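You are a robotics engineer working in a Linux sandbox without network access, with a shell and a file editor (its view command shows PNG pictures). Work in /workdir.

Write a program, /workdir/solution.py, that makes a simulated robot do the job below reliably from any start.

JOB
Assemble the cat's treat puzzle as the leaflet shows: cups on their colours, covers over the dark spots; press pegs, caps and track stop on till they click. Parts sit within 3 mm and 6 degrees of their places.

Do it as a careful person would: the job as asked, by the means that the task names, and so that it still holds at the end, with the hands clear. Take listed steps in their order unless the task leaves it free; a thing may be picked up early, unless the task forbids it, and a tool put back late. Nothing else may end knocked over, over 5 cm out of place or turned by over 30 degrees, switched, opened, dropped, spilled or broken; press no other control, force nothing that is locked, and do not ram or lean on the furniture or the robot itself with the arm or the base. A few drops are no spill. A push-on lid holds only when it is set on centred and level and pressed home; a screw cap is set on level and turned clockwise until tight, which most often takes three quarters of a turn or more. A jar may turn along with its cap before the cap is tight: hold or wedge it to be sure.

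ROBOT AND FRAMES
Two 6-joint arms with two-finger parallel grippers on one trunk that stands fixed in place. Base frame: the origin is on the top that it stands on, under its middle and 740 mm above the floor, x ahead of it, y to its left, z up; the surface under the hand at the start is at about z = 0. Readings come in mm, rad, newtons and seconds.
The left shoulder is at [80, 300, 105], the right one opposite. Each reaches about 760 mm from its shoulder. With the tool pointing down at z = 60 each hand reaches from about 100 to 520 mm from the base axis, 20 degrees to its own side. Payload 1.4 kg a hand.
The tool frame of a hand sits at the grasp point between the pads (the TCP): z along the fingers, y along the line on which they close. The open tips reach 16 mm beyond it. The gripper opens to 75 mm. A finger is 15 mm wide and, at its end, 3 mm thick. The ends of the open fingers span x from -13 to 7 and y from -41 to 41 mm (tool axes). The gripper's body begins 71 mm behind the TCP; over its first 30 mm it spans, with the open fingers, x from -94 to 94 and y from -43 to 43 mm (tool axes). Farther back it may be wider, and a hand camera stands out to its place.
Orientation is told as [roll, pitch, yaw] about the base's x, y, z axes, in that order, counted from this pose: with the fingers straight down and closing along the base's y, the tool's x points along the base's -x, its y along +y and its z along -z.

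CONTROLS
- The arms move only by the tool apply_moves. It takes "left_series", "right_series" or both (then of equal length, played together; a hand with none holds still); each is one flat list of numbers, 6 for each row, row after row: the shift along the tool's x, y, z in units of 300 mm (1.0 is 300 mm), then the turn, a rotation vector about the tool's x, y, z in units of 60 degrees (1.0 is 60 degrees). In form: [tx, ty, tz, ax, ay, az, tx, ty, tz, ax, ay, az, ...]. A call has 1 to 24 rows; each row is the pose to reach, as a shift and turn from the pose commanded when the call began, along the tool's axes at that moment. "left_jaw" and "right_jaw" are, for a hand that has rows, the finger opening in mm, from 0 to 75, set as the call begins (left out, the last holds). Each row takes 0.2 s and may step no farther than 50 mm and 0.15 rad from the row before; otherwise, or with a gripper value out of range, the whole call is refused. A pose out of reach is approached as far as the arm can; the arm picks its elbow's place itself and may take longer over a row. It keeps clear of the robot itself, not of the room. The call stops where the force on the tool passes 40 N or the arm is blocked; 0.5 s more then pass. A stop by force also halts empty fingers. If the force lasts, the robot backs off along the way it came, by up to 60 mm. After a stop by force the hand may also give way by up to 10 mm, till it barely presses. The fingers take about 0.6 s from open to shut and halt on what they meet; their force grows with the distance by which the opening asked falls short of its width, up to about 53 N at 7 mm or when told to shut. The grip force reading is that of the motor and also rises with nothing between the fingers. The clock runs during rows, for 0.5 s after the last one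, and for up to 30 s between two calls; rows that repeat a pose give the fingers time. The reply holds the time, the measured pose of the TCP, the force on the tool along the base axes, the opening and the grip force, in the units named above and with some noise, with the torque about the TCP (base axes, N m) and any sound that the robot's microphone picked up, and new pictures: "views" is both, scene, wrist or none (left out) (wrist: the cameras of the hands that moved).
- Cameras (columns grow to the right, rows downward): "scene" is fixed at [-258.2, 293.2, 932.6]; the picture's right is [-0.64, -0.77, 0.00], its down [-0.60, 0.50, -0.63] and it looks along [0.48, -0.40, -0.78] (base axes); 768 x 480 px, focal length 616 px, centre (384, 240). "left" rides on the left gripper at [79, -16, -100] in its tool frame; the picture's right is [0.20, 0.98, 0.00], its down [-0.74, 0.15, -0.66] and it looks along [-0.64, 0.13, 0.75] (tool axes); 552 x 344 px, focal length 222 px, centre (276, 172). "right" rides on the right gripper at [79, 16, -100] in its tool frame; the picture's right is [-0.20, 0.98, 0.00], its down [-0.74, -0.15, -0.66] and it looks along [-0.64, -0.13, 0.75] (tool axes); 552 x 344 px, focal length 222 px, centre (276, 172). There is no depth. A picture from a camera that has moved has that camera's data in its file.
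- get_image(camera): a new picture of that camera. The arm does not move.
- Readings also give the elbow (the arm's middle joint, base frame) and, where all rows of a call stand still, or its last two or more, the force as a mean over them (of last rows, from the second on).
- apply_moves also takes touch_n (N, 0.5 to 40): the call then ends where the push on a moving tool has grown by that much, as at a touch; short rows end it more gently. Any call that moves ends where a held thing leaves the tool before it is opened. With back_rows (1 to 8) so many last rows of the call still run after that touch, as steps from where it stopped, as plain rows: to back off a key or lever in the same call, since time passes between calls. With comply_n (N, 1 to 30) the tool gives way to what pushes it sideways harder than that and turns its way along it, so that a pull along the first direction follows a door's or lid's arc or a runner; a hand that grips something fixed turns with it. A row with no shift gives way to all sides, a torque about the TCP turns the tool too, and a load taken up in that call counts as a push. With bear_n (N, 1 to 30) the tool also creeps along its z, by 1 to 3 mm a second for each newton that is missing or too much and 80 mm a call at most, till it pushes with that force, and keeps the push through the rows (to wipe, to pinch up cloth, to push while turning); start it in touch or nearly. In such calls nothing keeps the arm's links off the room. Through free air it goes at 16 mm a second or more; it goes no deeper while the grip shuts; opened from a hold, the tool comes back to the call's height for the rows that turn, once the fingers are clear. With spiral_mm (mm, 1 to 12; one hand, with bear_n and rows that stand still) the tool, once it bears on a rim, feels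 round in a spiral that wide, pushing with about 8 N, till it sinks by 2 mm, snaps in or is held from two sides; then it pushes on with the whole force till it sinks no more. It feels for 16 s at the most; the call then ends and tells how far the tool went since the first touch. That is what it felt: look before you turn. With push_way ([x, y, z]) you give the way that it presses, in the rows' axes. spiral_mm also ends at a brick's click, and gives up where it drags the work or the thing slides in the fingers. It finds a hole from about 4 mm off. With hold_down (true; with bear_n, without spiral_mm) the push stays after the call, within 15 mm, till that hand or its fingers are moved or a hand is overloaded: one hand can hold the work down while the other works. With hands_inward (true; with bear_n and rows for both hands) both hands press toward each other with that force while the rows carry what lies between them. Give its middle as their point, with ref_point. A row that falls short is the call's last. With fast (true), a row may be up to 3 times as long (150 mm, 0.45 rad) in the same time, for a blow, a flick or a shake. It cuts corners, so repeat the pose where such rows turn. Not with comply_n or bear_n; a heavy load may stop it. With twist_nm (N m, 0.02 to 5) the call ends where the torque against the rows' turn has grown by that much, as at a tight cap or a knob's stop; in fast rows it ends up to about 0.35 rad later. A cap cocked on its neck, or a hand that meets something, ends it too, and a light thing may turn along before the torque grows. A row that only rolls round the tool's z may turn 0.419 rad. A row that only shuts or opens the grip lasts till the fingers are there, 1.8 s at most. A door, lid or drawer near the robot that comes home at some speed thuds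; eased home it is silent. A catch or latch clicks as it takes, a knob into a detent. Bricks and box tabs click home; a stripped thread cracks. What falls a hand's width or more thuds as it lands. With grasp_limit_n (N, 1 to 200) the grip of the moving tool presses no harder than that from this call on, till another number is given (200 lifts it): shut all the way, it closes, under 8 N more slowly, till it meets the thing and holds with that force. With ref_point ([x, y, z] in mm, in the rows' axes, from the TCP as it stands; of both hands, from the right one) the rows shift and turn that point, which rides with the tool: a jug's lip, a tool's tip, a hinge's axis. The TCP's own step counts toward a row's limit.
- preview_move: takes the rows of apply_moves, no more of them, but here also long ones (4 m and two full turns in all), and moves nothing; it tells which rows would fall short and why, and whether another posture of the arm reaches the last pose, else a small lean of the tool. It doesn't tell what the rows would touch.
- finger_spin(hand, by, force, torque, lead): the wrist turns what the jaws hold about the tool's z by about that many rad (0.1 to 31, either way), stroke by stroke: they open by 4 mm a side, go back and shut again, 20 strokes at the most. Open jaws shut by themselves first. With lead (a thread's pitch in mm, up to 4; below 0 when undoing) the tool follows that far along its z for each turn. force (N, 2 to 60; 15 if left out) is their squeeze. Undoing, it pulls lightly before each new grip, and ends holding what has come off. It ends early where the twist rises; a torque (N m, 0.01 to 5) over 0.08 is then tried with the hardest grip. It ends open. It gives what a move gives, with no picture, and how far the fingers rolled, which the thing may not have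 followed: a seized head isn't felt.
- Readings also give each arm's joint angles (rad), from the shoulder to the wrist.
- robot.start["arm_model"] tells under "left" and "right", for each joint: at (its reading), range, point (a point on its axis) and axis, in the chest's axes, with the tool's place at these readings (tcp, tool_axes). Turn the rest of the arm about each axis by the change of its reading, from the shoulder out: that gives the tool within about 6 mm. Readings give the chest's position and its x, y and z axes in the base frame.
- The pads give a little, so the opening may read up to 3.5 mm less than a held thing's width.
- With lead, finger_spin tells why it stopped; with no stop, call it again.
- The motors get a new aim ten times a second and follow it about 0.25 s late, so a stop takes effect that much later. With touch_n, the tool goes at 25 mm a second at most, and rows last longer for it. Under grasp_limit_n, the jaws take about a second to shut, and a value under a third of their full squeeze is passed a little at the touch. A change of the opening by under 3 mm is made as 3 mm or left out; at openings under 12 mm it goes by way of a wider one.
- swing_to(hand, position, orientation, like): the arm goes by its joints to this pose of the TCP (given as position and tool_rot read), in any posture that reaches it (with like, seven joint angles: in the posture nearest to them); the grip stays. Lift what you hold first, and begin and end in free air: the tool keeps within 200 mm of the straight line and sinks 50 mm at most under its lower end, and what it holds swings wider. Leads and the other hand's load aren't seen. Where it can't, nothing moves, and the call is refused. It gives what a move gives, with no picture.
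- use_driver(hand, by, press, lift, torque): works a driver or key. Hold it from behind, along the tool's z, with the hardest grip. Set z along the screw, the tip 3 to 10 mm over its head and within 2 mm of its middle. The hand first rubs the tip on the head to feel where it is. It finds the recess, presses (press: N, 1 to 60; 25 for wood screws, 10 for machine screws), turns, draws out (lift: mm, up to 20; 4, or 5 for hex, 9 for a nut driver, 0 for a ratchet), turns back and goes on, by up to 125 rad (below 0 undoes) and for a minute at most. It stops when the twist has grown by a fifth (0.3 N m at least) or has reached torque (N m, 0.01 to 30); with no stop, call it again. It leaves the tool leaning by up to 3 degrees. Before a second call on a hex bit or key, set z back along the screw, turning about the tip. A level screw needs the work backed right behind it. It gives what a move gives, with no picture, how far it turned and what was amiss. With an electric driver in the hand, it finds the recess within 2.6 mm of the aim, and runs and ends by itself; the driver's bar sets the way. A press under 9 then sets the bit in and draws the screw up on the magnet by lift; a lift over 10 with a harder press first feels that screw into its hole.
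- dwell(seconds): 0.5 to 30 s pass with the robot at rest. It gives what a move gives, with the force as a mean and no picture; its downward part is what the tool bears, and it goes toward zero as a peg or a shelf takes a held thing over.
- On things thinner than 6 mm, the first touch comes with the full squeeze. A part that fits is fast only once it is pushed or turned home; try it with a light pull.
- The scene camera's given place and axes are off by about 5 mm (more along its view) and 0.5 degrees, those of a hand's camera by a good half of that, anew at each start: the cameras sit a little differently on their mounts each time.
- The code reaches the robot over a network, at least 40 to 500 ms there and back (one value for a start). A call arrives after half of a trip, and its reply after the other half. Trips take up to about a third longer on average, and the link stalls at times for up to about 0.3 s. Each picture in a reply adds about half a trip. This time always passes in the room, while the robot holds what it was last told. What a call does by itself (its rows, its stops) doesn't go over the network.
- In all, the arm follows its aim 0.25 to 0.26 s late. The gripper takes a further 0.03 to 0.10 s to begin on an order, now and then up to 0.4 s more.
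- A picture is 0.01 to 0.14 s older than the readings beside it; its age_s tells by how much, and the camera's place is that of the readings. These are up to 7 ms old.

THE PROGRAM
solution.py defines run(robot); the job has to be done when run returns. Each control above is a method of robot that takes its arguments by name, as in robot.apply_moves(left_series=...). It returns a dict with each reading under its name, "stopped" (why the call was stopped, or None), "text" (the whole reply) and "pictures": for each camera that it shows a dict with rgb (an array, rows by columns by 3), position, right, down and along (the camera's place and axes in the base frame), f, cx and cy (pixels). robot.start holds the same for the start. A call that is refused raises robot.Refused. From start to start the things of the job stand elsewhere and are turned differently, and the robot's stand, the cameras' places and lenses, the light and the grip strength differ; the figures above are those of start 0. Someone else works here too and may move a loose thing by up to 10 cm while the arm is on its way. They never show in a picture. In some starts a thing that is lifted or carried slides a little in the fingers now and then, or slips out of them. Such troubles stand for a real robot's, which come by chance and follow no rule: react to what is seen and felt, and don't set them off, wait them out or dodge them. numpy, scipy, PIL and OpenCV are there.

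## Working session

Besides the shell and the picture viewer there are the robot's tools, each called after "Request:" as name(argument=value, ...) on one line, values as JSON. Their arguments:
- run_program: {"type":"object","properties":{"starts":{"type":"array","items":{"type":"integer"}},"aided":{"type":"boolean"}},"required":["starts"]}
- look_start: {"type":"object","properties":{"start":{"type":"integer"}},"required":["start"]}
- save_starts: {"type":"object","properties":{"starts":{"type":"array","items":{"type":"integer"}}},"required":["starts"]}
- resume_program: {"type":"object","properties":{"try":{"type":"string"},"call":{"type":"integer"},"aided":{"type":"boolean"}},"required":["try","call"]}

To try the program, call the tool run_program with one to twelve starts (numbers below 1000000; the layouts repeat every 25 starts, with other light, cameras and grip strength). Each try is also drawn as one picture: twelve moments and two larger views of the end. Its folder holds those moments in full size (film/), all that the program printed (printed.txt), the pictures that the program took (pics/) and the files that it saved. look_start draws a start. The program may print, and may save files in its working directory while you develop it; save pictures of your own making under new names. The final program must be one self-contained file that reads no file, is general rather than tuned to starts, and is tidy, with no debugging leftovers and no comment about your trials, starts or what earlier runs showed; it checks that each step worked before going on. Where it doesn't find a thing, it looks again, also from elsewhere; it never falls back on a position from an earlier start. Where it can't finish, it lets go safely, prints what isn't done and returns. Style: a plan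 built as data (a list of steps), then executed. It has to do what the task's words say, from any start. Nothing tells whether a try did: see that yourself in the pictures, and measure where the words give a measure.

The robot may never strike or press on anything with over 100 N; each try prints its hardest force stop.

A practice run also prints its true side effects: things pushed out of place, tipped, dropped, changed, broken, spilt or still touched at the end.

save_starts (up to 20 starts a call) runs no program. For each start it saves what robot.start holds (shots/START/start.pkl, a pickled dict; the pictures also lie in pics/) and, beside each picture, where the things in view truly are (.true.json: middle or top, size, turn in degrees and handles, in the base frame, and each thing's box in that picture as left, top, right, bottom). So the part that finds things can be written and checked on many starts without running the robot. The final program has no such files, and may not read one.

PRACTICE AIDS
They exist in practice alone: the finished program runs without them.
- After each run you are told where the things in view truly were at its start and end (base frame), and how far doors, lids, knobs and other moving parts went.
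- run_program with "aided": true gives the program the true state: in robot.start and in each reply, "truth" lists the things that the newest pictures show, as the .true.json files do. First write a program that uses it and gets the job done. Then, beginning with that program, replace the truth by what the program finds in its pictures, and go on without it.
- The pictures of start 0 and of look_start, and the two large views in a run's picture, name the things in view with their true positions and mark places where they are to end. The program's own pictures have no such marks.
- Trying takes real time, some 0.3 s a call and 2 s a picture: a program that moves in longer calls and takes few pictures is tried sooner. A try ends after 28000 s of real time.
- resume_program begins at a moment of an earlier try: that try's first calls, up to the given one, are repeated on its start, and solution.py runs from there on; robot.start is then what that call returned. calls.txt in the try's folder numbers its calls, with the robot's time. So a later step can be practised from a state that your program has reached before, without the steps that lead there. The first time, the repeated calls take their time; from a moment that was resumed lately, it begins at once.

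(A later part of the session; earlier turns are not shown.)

View /workdir/tmp/b.png

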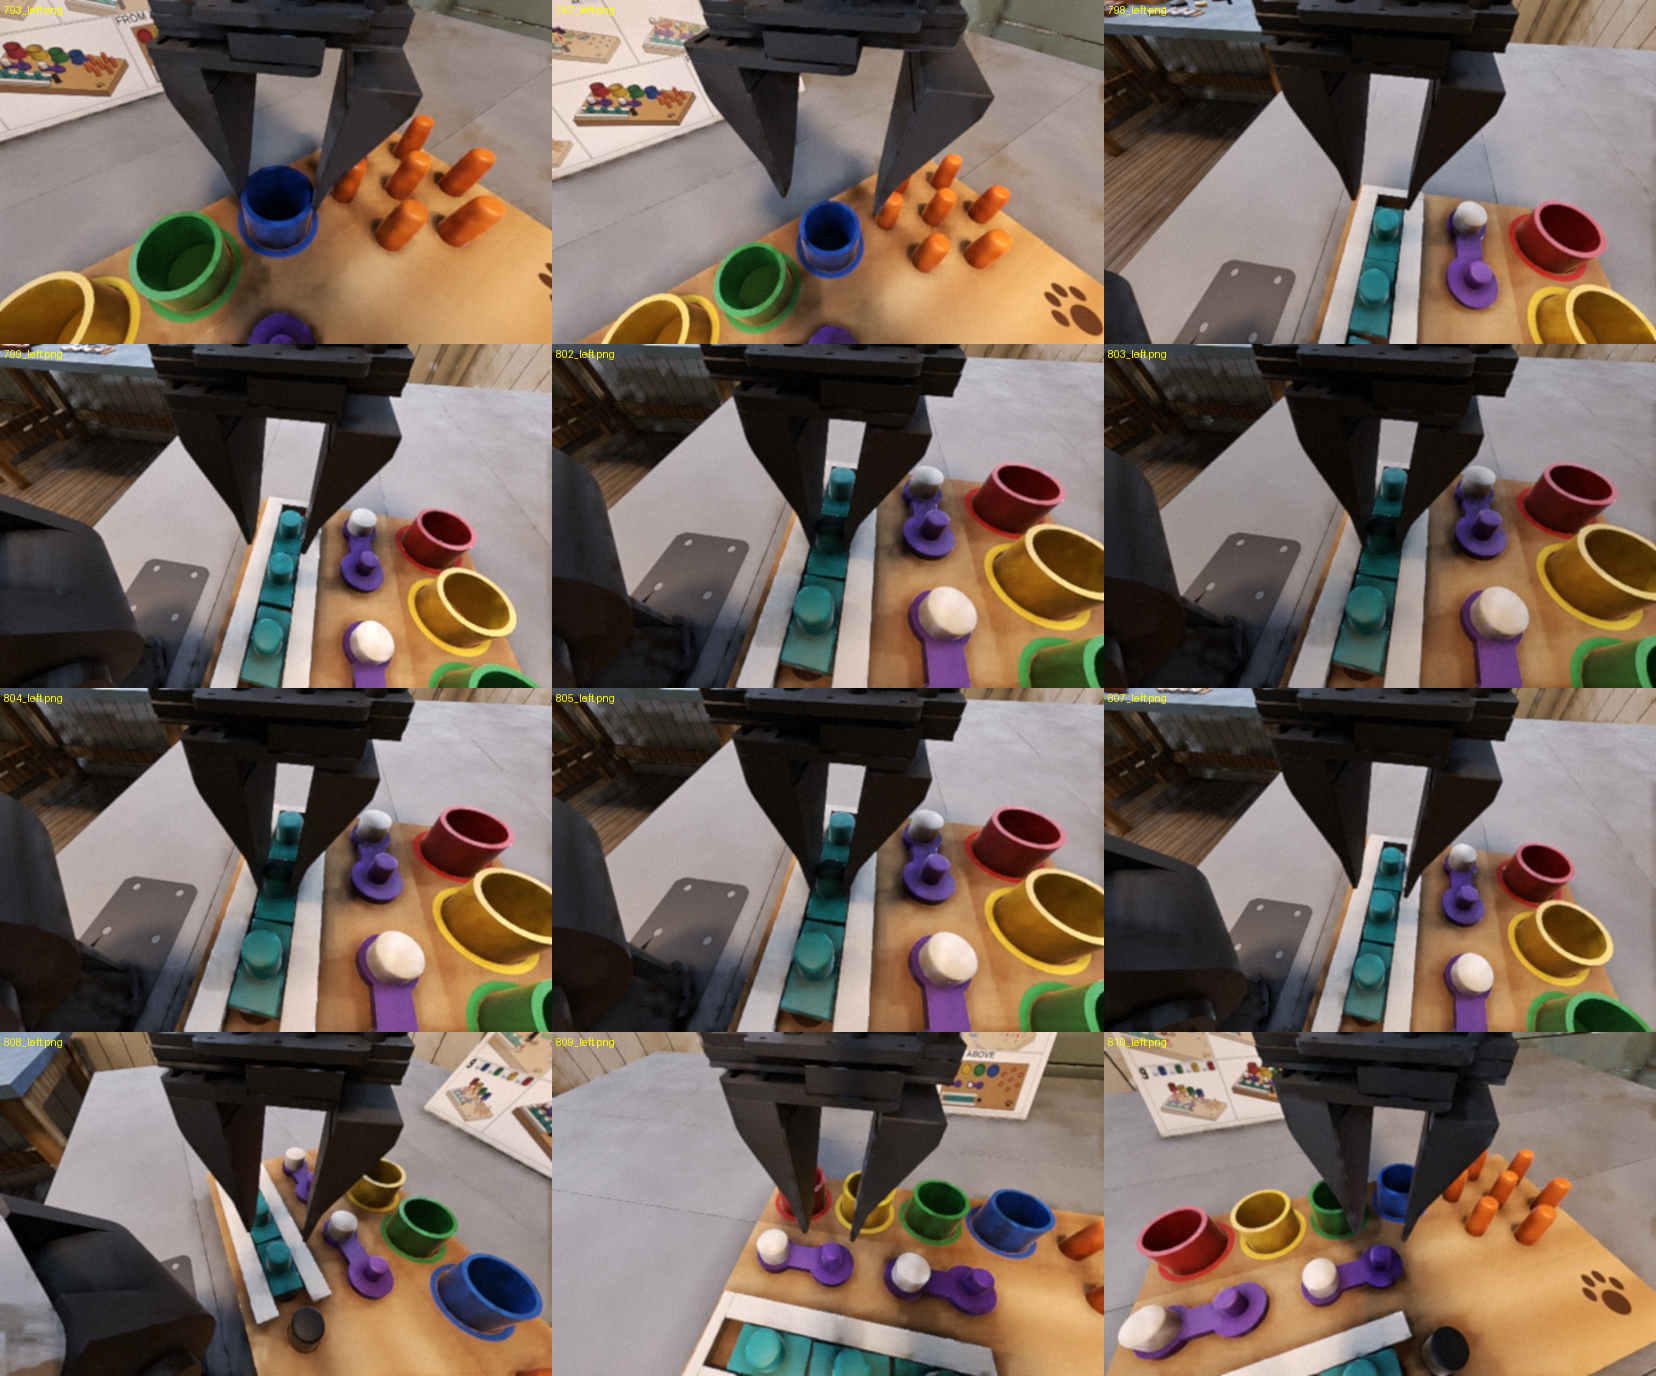

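View /workdir/tmp/c.png

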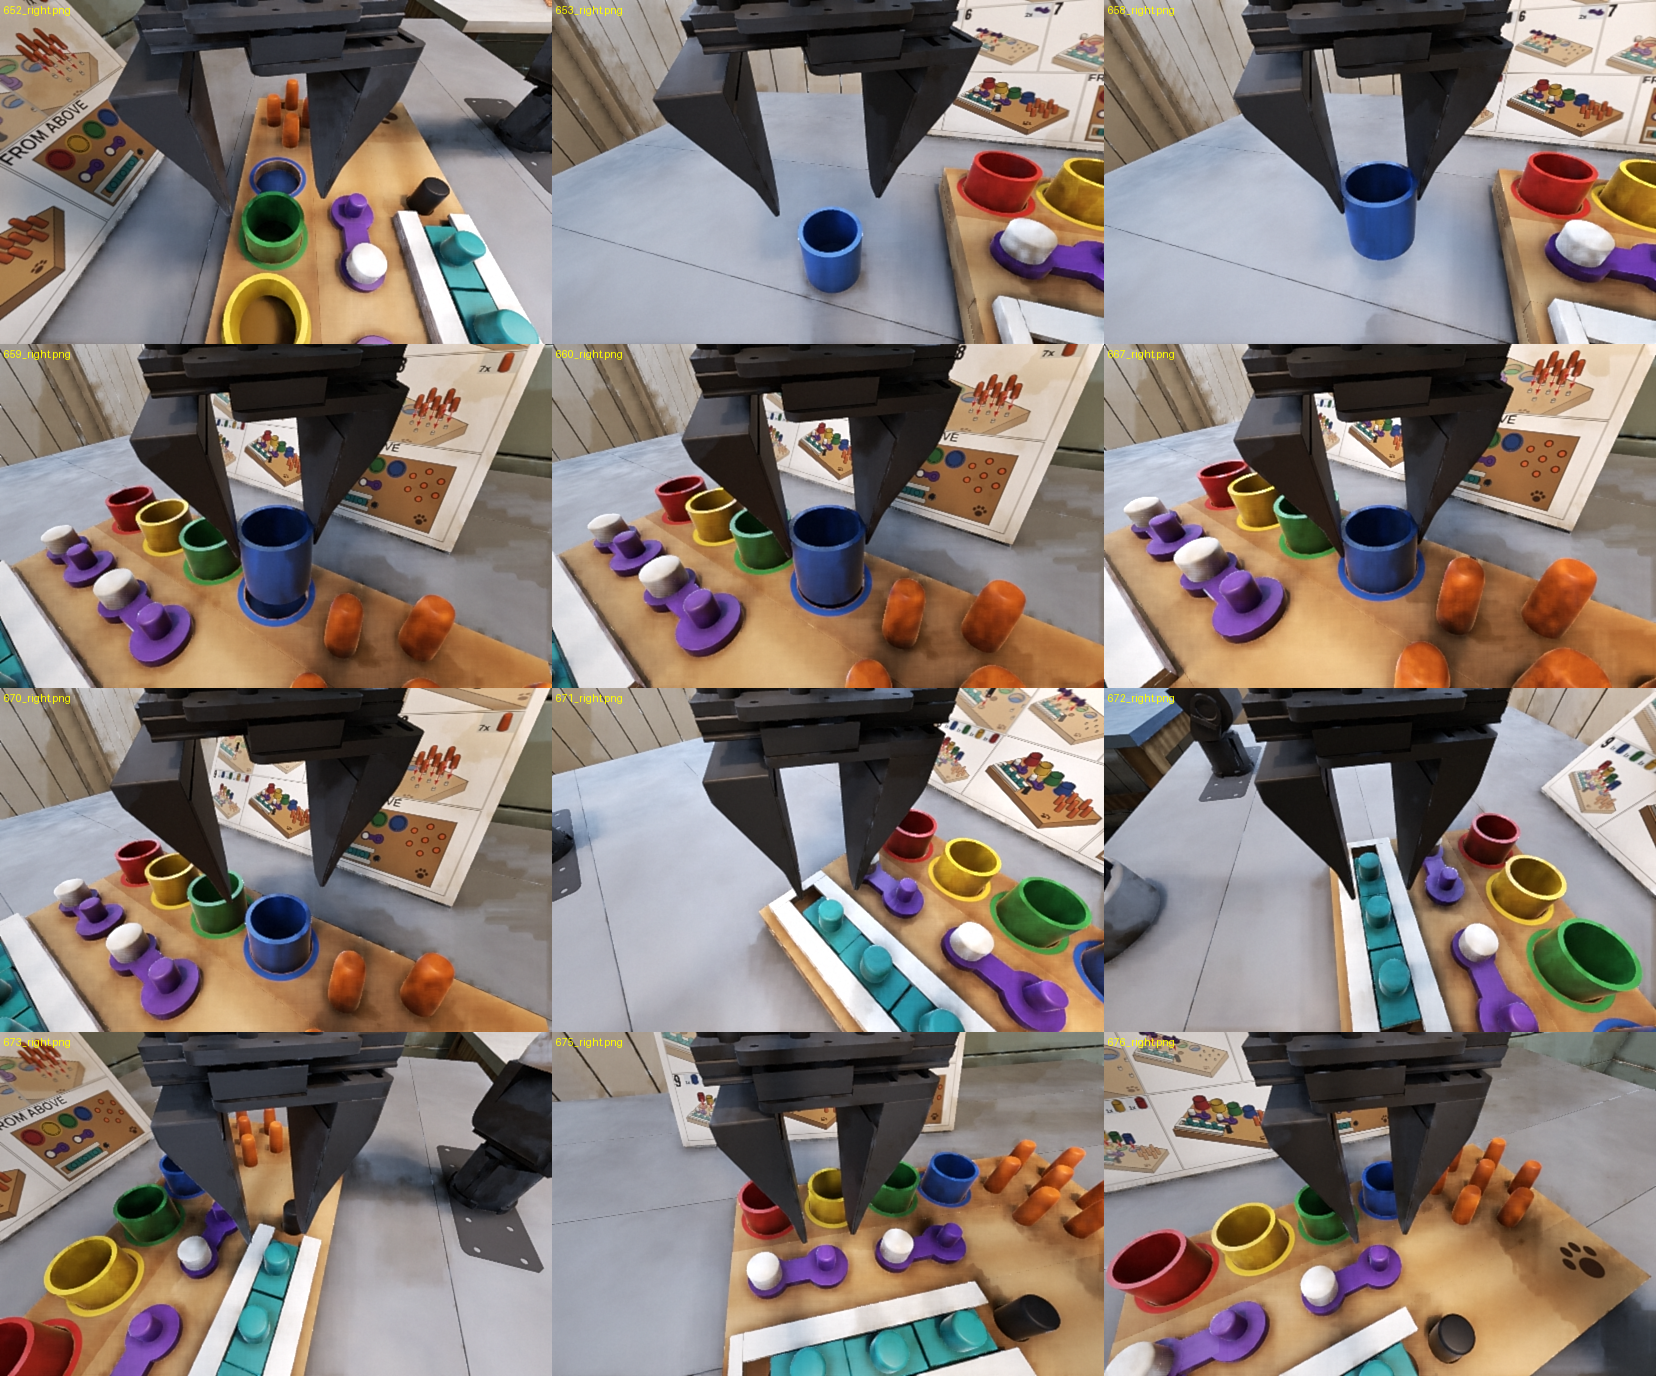

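```bash
cd /workdir; ls; ls tmp | head -100; tail -n 8 runs/051_start102/calls.txt; tail -n 5 runs/051_start104/calls.txt; grep -n -i "click" runs/051_start102/calls.txt | head -20
```

```text
build.py
dev_stub.py
drop_stub.py
exp
far_stub.py
pics
resume_stub.py
runs
shots
solution.py
solution_v10.py
solution_v5.py
solution_v9.py
src
src_v1
src_v10
src_v2
src_v3
src_v4
src_v5
src_v6
src_v7
src_v8
src_v9
start0
tmp
__pycache__
a.png
a.txt
b.png
b1.py
b2.py
b3.py
ba.py
bf.py
bf2.py
built.py
c.png
c.py
c0.png
c1.py
c10.py
c11.py
c12.py
c2.py
c3.py
c4.py
c5.py
c6.py
c7.py
c8.py
c9.py
cal.pkl
cal.py
cal10.py
cal11.py
cal2.py
cal3.pkl
cal3.py
cal4.py
cal5.pkl
cal5.py
cal6.py
cal7.py
cal8.py
cal9.py
capf.py
cl.py
col.py
d.sh
ds.py
e1.py
e2.py
e3.py
e4.py
e5.py
e6.py
e7.py
e8.py
e9.py
ends.py
ends2.py
ends3.py
f1.py
f2.py
f3.py
f4.py
f5.py
f6.py
f7.py
fake.py
far1.py
far2.py
fba.py
fin.py
fp.py
g1.py
g2.py
g3.py
g4.py
g5.py
g6.py
g7.py
g8.py
geo.py
h1.py
hh.py
hole.py
hs.py
hs2.py
insp.py
insp2.pkl
insp2.py
insp3.py
insp4.py
k.py
lag.py
lag2.py
last_pics.py
lay.py
layouts.pkl
leaf.npy
leaf.py
lg.py
m.py
m0.png
745 1472.4 s apply_moves
746 1473.9 s apply_moves
747 1475.2 s apply_moves
748 1476.9 s apply_moves
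749 1480.2 s apply_moves
750 1483.7 s apply_moves
751 1487.3 s apply_moves
752 1491.2 s apply_moves
615 1347.7 s apply_moves
616 1353.7 s apply_moves
617 1357.3 s apply_moves
618 1360.4 s apply_moves
619 1364.2 s apply_moves
```

```bash
cd /workdir; cat dev_stub.py; echo ----; cat resume_stub.py; echo ----; cat shots/0/pics/*scene*.true.json 2>/dev/null | head -60
```

```text
import sys; sys.path.insert(0,'/workdir/src')
import debug, job
run=job.run
----
import sys; sys.path.insert(0,'/workdir/src')
import debug, job, os, glob
from job import *
RUN,N,ONLY='033_start114',131,[3]
debug._S.resume=max(f for f in glob.glob(f'/workdir/runs/{RUN}/s/*.pkl') if int(f[-8:-4])<=N); debug._S.only=ONLY
orig=job.dbg_resume
def run(robot):
    reply=robot.start
    def res(J,P):
        J,left=orig(J,P); debug._S.robot.n=N
        for h,a in J.world.arms.items():
            a.read=joints_for(h,read_pose(reply,h)); a.synced=False; a.reply=dict(reply,pictures={}); a.aim=a.centred(); a.opening=a.jaw=reply[h+'_opening']
        part=J.choose(left[0][1]); part.lost=True; part.failures=1
        J.hands.arm=max(J.world.arms.values(),key=lambda a:np.abs(a.read-PARKED).sum()); part.t=J.hands.arm.tool
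        return J,left
    job.dbg_resume=res
    job.run(robot)
----
{"time_s": 0.0, "things": [{"name": "puzzle board", "centre": [325.0, -200.0, 23.0], "size": [360.0, 200.0, 47.0], "yaw": -90.0, "tilt": 0, "foot_top_z": [0.0, 47.0], "box": [284, 156, 494, 318]}, {"name": "red treat cup", "centre": [58.0, 75.0, 22.0], "size": [44.0, 44.0, 44.0], "yaw": 88.0, "tilt": 0, "foot_top_z": [0.0, 44.0], "box": [351, 397, 380, 436]}, {"name": "yellow treat cup", "centre": [503.0, 11.0, 22.0], "size": [44.0, 44.0, 44.0], "yaw": -72.0, "tilt": 0, "foot_top_z": [0.0, 44.0], "box": [235, 210, 262, 242]}, {"name": "green treat cup", "centre": [233.0, 141.0, 22.0], "size": [44.0, 44.0, 44.0], "yaw": 90.0, "tilt": 0, "foot_top_z": [0.0, 44.0], "box": [253, 344, 283, 381]}, {"name": "blue treat cup", "centre": [144.0, -18.0, 22.0], "size": [44.0, 44.0, 44.0], "yaw": 26.0, "tilt": 0, "foot_top_z": [0.0, 44.0], "box": [364, 327, 391, 362]}, {"name": "teal slider", "centre": [238.0, -711.0, 16.0], "size": [44.0, 40.0, 32.0], "yaw": 152.0, "tilt": 0, "foot_top_z": [0.0, 32.0]}, {"name": "teal slider", "centre": [170.0, -337.0, 16.0], "size": [44.0, 40.0, 32.0], "yaw": 128.0, "tilt": 0, "foot_top_z": [0.0, 32.0], "box": [486, 234, 509, 258]}, {"name": "teal slider", "centre": [63.0, -487.0, 16.0], "size": [44.0, 40.0, 32.0], "yaw": 159.0, "tilt": 0, "foot_top_z": [0.0, 32.0], "box": [578, 228, 604, 252]}, {"name": "swivel cover", "centre": [443.0, 115.0, 13.0], "size": [76.0, 34.0, 26.0], "yaw": -150.0, "tilt": 0, "foot_top_z": [0.0, 26.0], "box": [200, 268, 239, 291]}, {"name": "swivel cover", "centre": [328.0, 57.0, 13.0], "size": [76.0, 34.0, 26.0], "yaw": -36.0, "tilt": 0, "foot_top_z": [0.0, 26.0], "box": [271, 284, 290, 323]}, {"name": "track stop", "centre": [172.0, -427.0, 10.0], "size":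 [20.0, 20.0, 42.0], "yaw": -31.0, "tilt": 90, "foot_top_z": [0.0, 20.0], "box": [522, 210, 531, 220]}, {"name": "pivot cap", "centre": [413.0, 192.0, 9.0], "size": [22.0, 22.0, 18.0], "yaw": -30.0, "tilt": 0, "foot_top_z": [0.0, 18.0], "box": [182, 305, 197, 319]}, {"name": "pivot cap", "centre": [286.0, 191.0, 9.0], "size": [22.0, 22.0, 18.0], "yaw": -172.0, "tilt": 0, "foot_top_z": [0.0, 18.0], "box": [220, 354, 235, 370]}, {"name": "orange peg", "centre": [485.0, -554.0, 8.0], "size": [18.0, 18.0, 37.0], "yaw": 124.0, "tilt": 94, "foot_top_z": [-2.0, 19.0], "box": [460, 106, 470, 122]}, {"name": "orange peg", "centre": [506.0, -664.0, 8.0], "size": [18.0, 18.0, 37.0], "yaw": -130.0, "tilt": 94, "foot_top_z": [-2.0, 19.0], "box": [483, 86, 500, 94]}, {"name": "orange peg", "centre": [477.0, -392.0, 8.0], "size": [18.0, 18.0, 37.0], "yaw": 68.0, "tilt": 94, "foot_top_z": [-2.0, 19.0], "box": [405, 141, 423, 152]}]}
```

```bash
cd /workdir; tail -n 22 runs/051_start102/calls.txt; ls runs/051_start102/pics | sort -n | tail -n 30 | tr '\n' ' '; echo; for n in 793 797 798 810; do cat runs/051_start102/pics/${n}_left.json 2>/dev/null | head -c 600; echo; done
cat > truth_stub.py <<'E'
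def run(robot):
    def show(tag, r):
        t = r.get("truth")
        things = t["things"] if isinstance(t, dict) else t
        print(tag, r.get("clock"))
        for x in things or []:
            print("  ", x["name"], x["centre"], "yaw", x["yaw"], "tilt", x["tilt"], x.get("foot_top_z"))
    show("start", robot.start)
    show("left", robot.get_image(camera="left"))
E
```

```text
731 1447.8 s apply_moves
732 1449.1 s apply_moves
733 1450.3 s apply_moves
734 1451.6 s apply_moves
735 1452.4 s apply_moves
736 1454.1 s apply_moves
737 1455.2 s apply_moves
738 1456.8 s apply_moves
739 1462.0 s apply_moves
740 1464.3 s apply_moves
741 1466.5 s apply_moves
742 1467.7 s apply_moves
743 1469.4 s apply_moves
744 1470.9 s apply_moves
745 1472.4 s apply_moves
746 1473.9 s apply_moves
747 1475.2 s apply_moves
748 1476.9 s apply_moves
749 1480.2 s apply_moves
750 1483.7 s apply_moves
751 1487.3 s apply_moves
752 1491.2 s apply_moves
768_left.json 768_left.png 775_left.json 775_left.png 785_left.json 785_left.png 793_left.json 793_left.png 797_left.json 797_left.png 798_left.json 798_left.png 799_left.json 799_left.png 802_left.json 802_left.png 803_left.json 803_left.png 804_left.json 804_left.png 805_left.json 805_left.png 807_left.json 807_left.png 808_left.json 808_left.png 809_left.json 809_left.png 810_left.json 810_left.png 
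{"position": [232.3, 308.5, 173.9], "right": [0.6023, 0.7982, 0.0093], "down": [0.6162, -0.4724, 0.6302], "along": [0.5075, -0.3738, -0.7763], "f": 221.6, "cx": 276.0, "cy": 172.0, "age_s": 0.095}
{"position": [230.5, 308.7, 212.6], "right": [0.6024, 0.798, 0.0165], "down": [0.605, -0.4699, 0.6427], "along": [0.5206, -0.3773, -0.7659], "f": 221.6, "cx": 276.0, "cy": 172.0, "age_s": 0.094}
{"position": [174.0, 342.6, 206.5], "right": [-0.9923, -0.1191, 0.0358], "down": [-0.0647, 0.7403, 0.6692], "along": [-0.1061, 0.6617, -0.7422], "f": 221.6, "cx": 276.0, "cy": 172.0, "age_s": 0.102}
{"position": [157.5, 333.0, 200.1], "right": [0.3641, 0.9314, 0.0061], "down": [0.71, -0.2817, 0.6453], "along": [0.6028, -0.2307, -0.7638], "f": 221.6, "cx": 276.0, "cy": 172.0, "age_s": 0.078}
```

```bash
cd /workdir; cp truth_stub.py solution.py
```

```text
(no output)
```

Request:
resume_program(try="051_start102", call=738, aided=true)

```text
start 102: the program ran to its end; ended at 1457 s after 1 calls; force stops 0; side effects: none; picture: runs/052_start102/film.png
truly, at the start (base frame, mm): puzzle board middle [229.0, 298.0, 23.0], turned -91.0 degrees; red treat cup middle [88.0, 526.0, 22.0], turned -35.0 degrees; yellow treat cup middle [280.0, 805.0, 22.0], turned 69.0 degrees; green treat cup middle [335.0, 541.0, 22.0], turned 3.0 degrees; blue treat cup middle [138.0, 718.0, 22.0], turned 88.0 degrees; teal slider middle [173.0, -72.0, 16.0], turned -44.0 degrees; teal slider middle [391.0, 109.0, 16.0], turned -75.0 degrees; teal slider middle [411.0, -100.0, 16.0], turned 11.0 degrees; swivel cover middle [367.0, 616.0, 13.0], turned -172.0 degrees; swivel cover middle [432.0, 537.0, 13.0], turned -60.0 degrees; track stop middle [295.0, 10.0, 10.0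], turned -59.0 degrees; pivot cap middle [287.0, 729.0, 9.0], turned -173.0 degrees; pivot cap middle [237.0, 689.0, 9.0], turned 18.0 degrees; orange peg middle [263.0, 76.0, 8.0], turned 49.0 degrees; orange peg middle [223.0, 20.0, 8.0], turned 46.0 degrees; orange peg middle [159.0, 46.0, 8.0], turned 53.0 degrees
truly, at the end (base frame, mm): puzzle board middle [229.0, 298.0, 23.0], turned -91.0 degrees; red treat cup middle [295.0, 443.0, 38.0], turned -111.0 degrees; yellow treat cup middle [294.0, 382.0, 38.0], turned -64.0 degrees; green treat cup middle [293.0, 324.0, 38.0], turned -86.0 degrees; blue treat cup middle [292.0, 263.0, 38.0], turned -151.0 degrees; teal slider middle [166.0, 384.0, 46.0], turned -91.0 degrees; teal slider middle [167.0, 428.0, 46.0], turned -91.0 degrees; teal slider middle [166.0, 337.0, 46.0], turned 87.0 degrees; swivel cover middle [230.0, 325.0, 43.0], turned -90.0 degrees; swivel cover middle [231.0, 424.0, 43.0], turned -91.0 degrees; track stop middle [165.0, 288.0, 37.0], turned 153.0 degrees; pivot cap middle [230.0, 348.0, 48.0], turned 142.0 degrees; pivot cap middle [231.0, 448.0, 48.0], turned -59.0 degrees; orange peg middle [281.0, 211.0, 49.0], turned -17.0 degrees; orange peg middle [280.0, 139.0, 50.0], turned 63.0 degrees; orange peg middle [302.0, 175.0, 49.0], turned 161.0 degrees
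start 1456.8
   puzzle board [229.0, 298.0, 23.0] yaw -91.0 tilt 0 [0.0, 47.0]
   red treat cup [295.0, 443.0, 38.0] yaw -111.0 tilt 0 [16.0, 60.0]
   yellow treat cup [294.0, 382.0, 38.0] yaw -64.0 tilt 0 [16.0, 60.0]
   green treat cup [293.0, 324.0, 38.0] yaw -86.0 tilt 0 [16.0, 60.0]
   blue treat cup [292.0, 263.0, 38.0] yaw -151.0 tilt 0 [16.0, 60.0]
   teal slider [166.0, 384.0, 46.0] yaw -91.0 tilt 0 [30.0, 62.0]
   teal slider [167.0, 428.0, 46.0] yaw -91.0 tilt 0 [30.0, 62.0]
   teal slider [166.0, 337.0, 46.0] yaw 87.0 tilt 0 [30.0, 62.0]
   swivel cover [230.0, 325.0, 43.0] yaw -90.0 tilt 0 [30.0, 56.0]
   swivel cover [231.0, 424.0, 43.0] yaw -91.0 tilt 0 [30.0, 56.0]
   track stop [165.0, 288.0, 37.0] yaw 153.0 tilt 0 [16.0, 58.0]
   pivot cap [230.0, 348.0, 48.0] yaw 142.0 tilt 0 [39.0, 57.0]
   pivot cap [231.0, 448.0, 48.0] yaw -59.0 tilt 0 [39.0, 57.0]
   orange peg [281.0, 211.0, 49.0] yaw -17.0 tilt 0 [30.0, 67.0]
   orange peg [280.0, 139.0, 50.0] yaw 63.0 tilt 1 [31.0, 68.0]
   orange peg [302.0, 175.0, 49.0] yaw 161.0 tilt 1 [30.0, 67.0]
left None
   puzzle board [229.0, 298.0, 23.0] yaw -91.0 tilt 0 [0.0, 47.0]
   red treat cup [295.0, 443.0, 38.0] yaw -111.0 tilt 0 [16.0, 60.0]
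   yellow treat cup [294.0, 382.0, 38.0] yaw -64.0 tilt 0 [16.0, 60.0]
   green treat cup [293.0, 324.0, 38.0] yaw -86.0 tilt 0 [16.0, 60.0]
   blue treat cup [292.0, 263.0, 38.0] yaw -151.0 tilt 0 [16.0, 60.0]
   teal slider [166.0, 384.0, 46.0] yaw -91.0 tilt 0 [30.0, 62.0]
   teal slider [167.0, 428.0, 46.0] yaw -91.0 tilt 0 [30.0, 62.0]
   teal slider [166.0, 337.0, 46.0] yaw 87.0 tilt 0 [30.0, 62.0]
   swivel cover [230.0, 325.0, 43.0] yaw -90.0 tilt 0 [30.0, 56.0]
   swivel cover [231.0, 424.0, 43.0] yaw -91.0 tilt 0 [30.0, 56.0]
   track stop [165.0, 288.0, 37.0] yaw 153.0 tilt 0 [16.0, 58.0]
   pivot cap [230.0, 348.0, 48.0] yaw 142.0 tilt 0 [39.0, 57.0]
   pivot cap [231.0, 448.0, 48.0] yaw -59.0 tilt 0 [39.0, 57.0]
   orange peg [281.0, 211.0, 49.0] yaw -17.0 tilt 0 [30.0, 67.0]
   orange peg [280.0, 139.0, 50.0] yaw 63.0 tilt 1 [31.0, 68.0]
   orange peg [302.0, 175.0, 49.0] yaw 161.0 tilt 1 [30.0, 67.0]
```

```bash
cd /workdir; cp solution_v10.py solution.py; md5sum solution.py; grep -n -i "snap\|click" solution.py
```

```text
133fad70acafed16392eb4ea39ef95e1  solution.py
5:sight, felt into it, and checked by its click or in a picture. A step that goes wrong is begun anew from what is seen."""
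609:        self.wrist_trail, self.clicks = np.array([0.004, 0.006]), 0
685:        self.clicks += "snap" in reply["text"] or "click" in reply["text"]
2017:        self.bias, self.hands.arm.clicks = np.zeros(3), 0
2032:            if arm.clicks or height < deep:
2063:                if not arm.clicks:
2066:                if arm.clicks or (np.linalg.norm(off[:2]) < 4 and off[2] < mouth - 1.5 * (seat == 0)):
2073:        """Push the part down harder and harder, till it clicks or has gone too far; then ease off."""
2077:            if arm.clicks or arm.halted or self.place(goal)[2] < -4 - 1.3 * FLEX * force or arm.reply[arm.hand + "_ft_force"][2] > 35:
2083:        return arm.clicks > 0
2105:    def snap_on(self, goal, room, mouth, seat):
2190:    + [("track stop", "black", (*STOP_HOLE, -14), Fitter.snap_on, dict(mouth=14, seat=3.5))]
2192:    + [(f"cap {n + 1}", "white", (*post, 9), Fitter.snap_on, dict(mouth=7.5, seat=2.5)) for n, post in enumerate(POSTS)]
2193:    + [(f"peg {n + 1}", "orange", (*pin, 0), Fitter.snap_on, dict(mouth=7.8, seat=3.3)) for n, pin in enumerate(PINS)]
```

```bash
cd /workdir; sed -n 1,12p solution.py; sed -n 2005,2135p solution.py; sed -n 2180,2205p solution.py
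```

```text
"""Assembles the cat's treat puzzle.

The hands' cameras calibrate the arms on the board and find the loose parts. The steps of PLAN are then done in the
leaflet's order: a part is fetched (stood up or handed over by way of the table where need be), guided to its place by
sight, felt into it, and checked by its click or in a picture. A step that goes wrong is begun anew from what is seen."""
from contextlib import suppress

import cv2
import numpy as np
from scipy.ndimage import minimum_filter1d, uniform_filter1d
from scipy.spatial.transform import Rotation

        picture = hands.look()
        moved = hands.part and hands.sight_held(picture, self.world.in_place(hands.part, self.on_board(), picture), search=search)
        for doubt, reach in ((0.5, 0), (6, 20), (50, np.inf)):
            self.gauge.loosen_board(doubt)
            fit = self.world.sight_board(picture, reach)
            if fit.trusted and moved:
                raise Shifted("the part has shifted in the fingers")
            if fit.trusted:
                return picture
        raise BoardLost("the board is not in sight")

    def hover(self, goal, offset, room):
        self.bias, self.hands.arm.clicks = np.zeros(3), 0
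        for _ in range(2):
            self.hands.go(self.tool_for(goal, offset), room)
            self.look()
            if np.linalg.norm(self.place(goal) - offset) < 12:
                break

    def sink(self, goal, mouth, seat):
        """Let the part bear lightly on its place and stir it where it sticks; True once it has come down to its seat."""
        arm, point = self.hands.arm, self.hands.held[:3, 3]
        arm.dip(point, self.place(goal)[2] - mouth + 5.5)
        level, deep, stirred = mouth, seat + 1 + 0.15 * (mouth - seat), False
        for _ in range(10):
            self.hands.check_hold()
            height = self.place(goal)[2]
            if arm.clicks or height < deep:
                return True
            if height < level - 2.2:
                level, stirred = height, False
                arm.nudge(shifted(arm.tool, -min(height - seat + 4, 8) * UPWARD), point, rows=3, free=False)
            elif not stirred and not arm.halted:
                stirred, firm = True, seat > 0 and height < seat + 6.5
                deep = max(deep, height - 1.6) if firm else deep
                arm.stir(point, 4.5, 12 * firm)
            else:
                break
        if level == mouth:
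            self.learn_height(height - mouth + 0.8)
        return False

    def ways_in(self, goal, mouth, seat):
        """Try the likeliest spots, and yield when the part goes in. It meets the board `mouth` above its goal and sinks to `seat`."""
        hands, arm = self.hands, self.hands.arm
        spots = block(*[np.arange(-5, 5.1, 0.4)] * 2, (0,))
        caught = ramp(np.linalg.norm(spots[:, None] - spots, axis=-1), 2.2, 0.4)
        odds = np.exp(-np.linalg.norm(spots, axis=1) / 0.7)
        for _ in range(8):
            spot = spots[(caught @ odds).argmax()]
            for _ in range(3):
                hands.slide(self.tool_for(goal, spot + (0, 0, mouth + 3.5)), 10, look=True)
                self.look()
                off, tilt = self.place(goal) - spot, np.arccos(min(self.on_board()[2, 2], 1))
                if 1.2 < off[2] - mouth < 7 and np.linalg.norm(off[:2]) < 4 and tilt < deg(2.5):
                    break
            arm.trim(hands.held[:3, 3], carry(self.gauge.board(), goal[:3, 3] - self.bias + spot + (0, 0, mouth - 0.5)))
            if self.sink(goal, mouth, seat):
                if not arm.clicks:
                    self.look(search=False)
                off = self.place(goal)
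                if arm.clicks or (np.linalg.norm(off[:2]) < 4 and off[2] < mouth - 1.5 * (seat == 0)):
                    yield
            odds *= 1 - 0.8 * caught[(caught @ odds).argmax()]
            arm.dip(hands.held[:3, 3], min(self.place(goal)[2] - mouth, 0) - 3)
        raise Trouble("the part found no way in")

    def press(self, goal):
        """Push the part down harder and harder, till it clicks or has gone too far; then ease off."""
        arm = self.hands.arm
        give, force = arm.give(self.hands.held[:3, 3]), 0
        for stronger in (12, 19, 25, 30, 35, 39, 43):
            if arm.clicks or arm.halted or self.place(goal)[2] < -4 - 1.3 * FLEX * force or arm.reply[arm.hand + "_ft_force"][2] > 35:
                break
            arm.send(arm.centred() + give * np.linspace(force, stronger, 3)[1:, None], free=False)
            force = stronger
        if force:
            arm.send([arm.centred() - give * force / 8] * 2, free=False)
        return arm.clicks > 0

    def leave(self, part, t):
        """Let go of a part that should now have the pose t on the board; True if it is seen there or near by."""
        if self.hands.part:
            self.hands.release(9)
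        part.t, part.mounted, part.lost = t, True, False
        return self.inspect(part, self.look())

    def inspect(self, part, picture):
        """Fit a mounted part in a picture, also where its track or its post lets it stray to; False if it is not seen."""
        board, edges = self.gauge.board(), self.world.in_place(part, part.t, picture)
        rise, tilt = (3, 0.15) if part.marks else (0.4, 0.01)
        fit, *others = [self.world.sight_part(picture, edges, t, in_own_axes(t, (3, 3, rise), (tilt, tilt, 0.08)), 10)
                        for t in board @ part.t @ np.array([np.eye(4), *STRAYS.get(part.kind, ())])]
        fit = max([fit] + [other for other in others if other.share > max(fit.share + 0.05, 0.55)], key=lambda f: f.share)
        coloured = picture.coloured(edges, fit.t, part.colour)
        if fit.share < 0.4 or fit.agree < 15 or coloured < 0.4:
            return False
        part.t = inv(board) @ fit.pose
        return True

    def snap_on(self, goal, room, mouth, seat):
        """Set the part on its pin and press it home."""
        part = self.hands.part
        self.hover(goal, (0, 0, mouth + 18), room)
        for _ in self.ways_in(goal, mouth, seat):
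            if self.press(goal):
                break
        self.leave(part, goal)
        part.t = goal

    def drop_in(self, goal, room, mouth, lead=0):
        """Lower the part into a loose fit; a thinner pin may lead the way, from `lead` above the mouth. If it cocks, take it again."""
        hands, part = self.hands, self.hands.part
        self.hover(goal, (0, 0, mouth + lead + 15), room)
        if lead:
            hands.slide(self.tool_for(goal, (0, 0, mouth + lead + 3)), 10)
        next(self.ways_in(goal, mouth, 0))
        hands.touch_down(self.tool_for(goal, self.place(goal) * (1, 1, 0)), hands.held[:3, 3])
        tool, grip = hands.arm.tool, carry(hands.arm.tool @ hands.held, part.grip)
        if not self.leave(part, goal) or np.linalg.norm((part.t - goal) @ (0, 0, part.length, 1)) > 3.7:
            part.t, part.mounted = self.gauge.board() @ part.t, False
            hands.grasp(part, part.t, inv(part.t) @ shifted(tool, carry(part.t, part.grip) - grip), part.width)
            raise Trouble("the part is not seated")

    def slide_in(self, goal, room, entry):
        """Set the part on the board at `entry` along the track, and push it from there to its goal."""
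        hands, start = self.hands, entry - goal[0, 3]
        self.hover(goal, (start, 0, 22), room)
        hands.slide(self.tool_for(goal, (start, 0, 3)), 10)
        height = hands.touch_down(self.tool_for(goal, (start, 0, 0)), hands.held[:3, 3])
        if height is None:
        """Turn a cover about its post to its goal, and leave it."""
        hands = self.hands
        hands.slide(self.tool_for(goal, (0, 0, 0)), 5, free=False)
        hands.arm.settle(self.tool_for(goal, (0, 0, 0)), PAD, within=1.0, tries=2, free=False)
        self.leave(hands.part, goal)


# ---------------------------------------------------------------- the job
PLAN = (  # in the leaflet's order: name, colour, place on the board, the way to mount it and its measures
    [(f"slider {n + 1}", "teal", (u, TRACK, 0), Fitter.slide_in, dict(entry=29)) for n, u in enumerate((-127.6, -83, -38.4))]
    + [("track stop", "black", (*STOP_HOLE, -14), Fitter.snap_on, dict(mouth=14, seat=3.5))]
    + [(f"cover {n + 1}", "purple", (*post, 0), Fitter.drop_in, dict(mouth=7.7, lead=8.8)) for n, post in enumerate(POSTS)]
    + [(f"cap {n + 1}", "white", (*post, 9), Fitter.snap_on, dict(mouth=7.5, seat=2.5)) for n, post in enumerate(POSTS)]
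    + [(f"peg {n + 1}", "orange", (*pin, 0), Fitter.snap_on, dict(mouth=7.8, seat=3.3)) for n, pin in enumerate(PINS)]
    + [(f"{colour} cup", colour, (*well, -14), Fitter.drop_in, dict(mouth=14)) for colour, well in WELLS.items()])
ATTEMPTS = 20


def goals_of(part):
    """The first place on the board for a part of this colour."""
    return [pose(step[2]) for step in PLAN if step[1] == part.colour][:1]


class Job:
    def __init__(self, robot):
        self.world = World(robot)
```

```bash
cd /workdir; cmp solution.py runs/051_start104/solution.py && echo "same as last tried"; python -B -c "import solution; print(callable(solution.run), len(solution.PLAN))"; grep -n "^import\|^from\|open(\|pickle\|truth" solution.py
for r in runs/048_* runs/049_* runs/050_* runs/051_*; do cmp -s $r/solution.py solution.py || echo "differs $r"; done
cat runs/04[89]_*/printed.txt runs/05[01]_*/printed.txt | sed 's/^[^:]*: //' | sort | uniq -c | sort -rn; grep -c "slipped out" runs/04[89]_*/printed.txt runs/05[01]_*/printed.txt | grep -v ":0"
```

```text
same as last tried
True 19
6:from contextlib import suppress
8:import cv2
9:import numpy as np
10:from scipy.ndimage import minimum_filter1d, uniform_filter1d
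11:from scipy.spatial.transform import Rotation
     24 the puzzle is assembled
     13 the part is not to be had where it was thought to be
      9 the part has shifted in the fingers
      7 the part slipped out
      4 the table is not where it should be
      2 the fingers did not close on the part
      2 the arm was stopped on its way
      1 the part is still off its place
      1 the part had to be pushed to a better place
      1 the part found no way in
runs/048_start81/printed.txt:1
runs/048_start86/printed.txt:2
runs/049_start88/printed.txt:1
runs/050_start93/printed.txt:1
runs/050_start97/printed.txt:1
runs/051_start104/printed.txt:1
```

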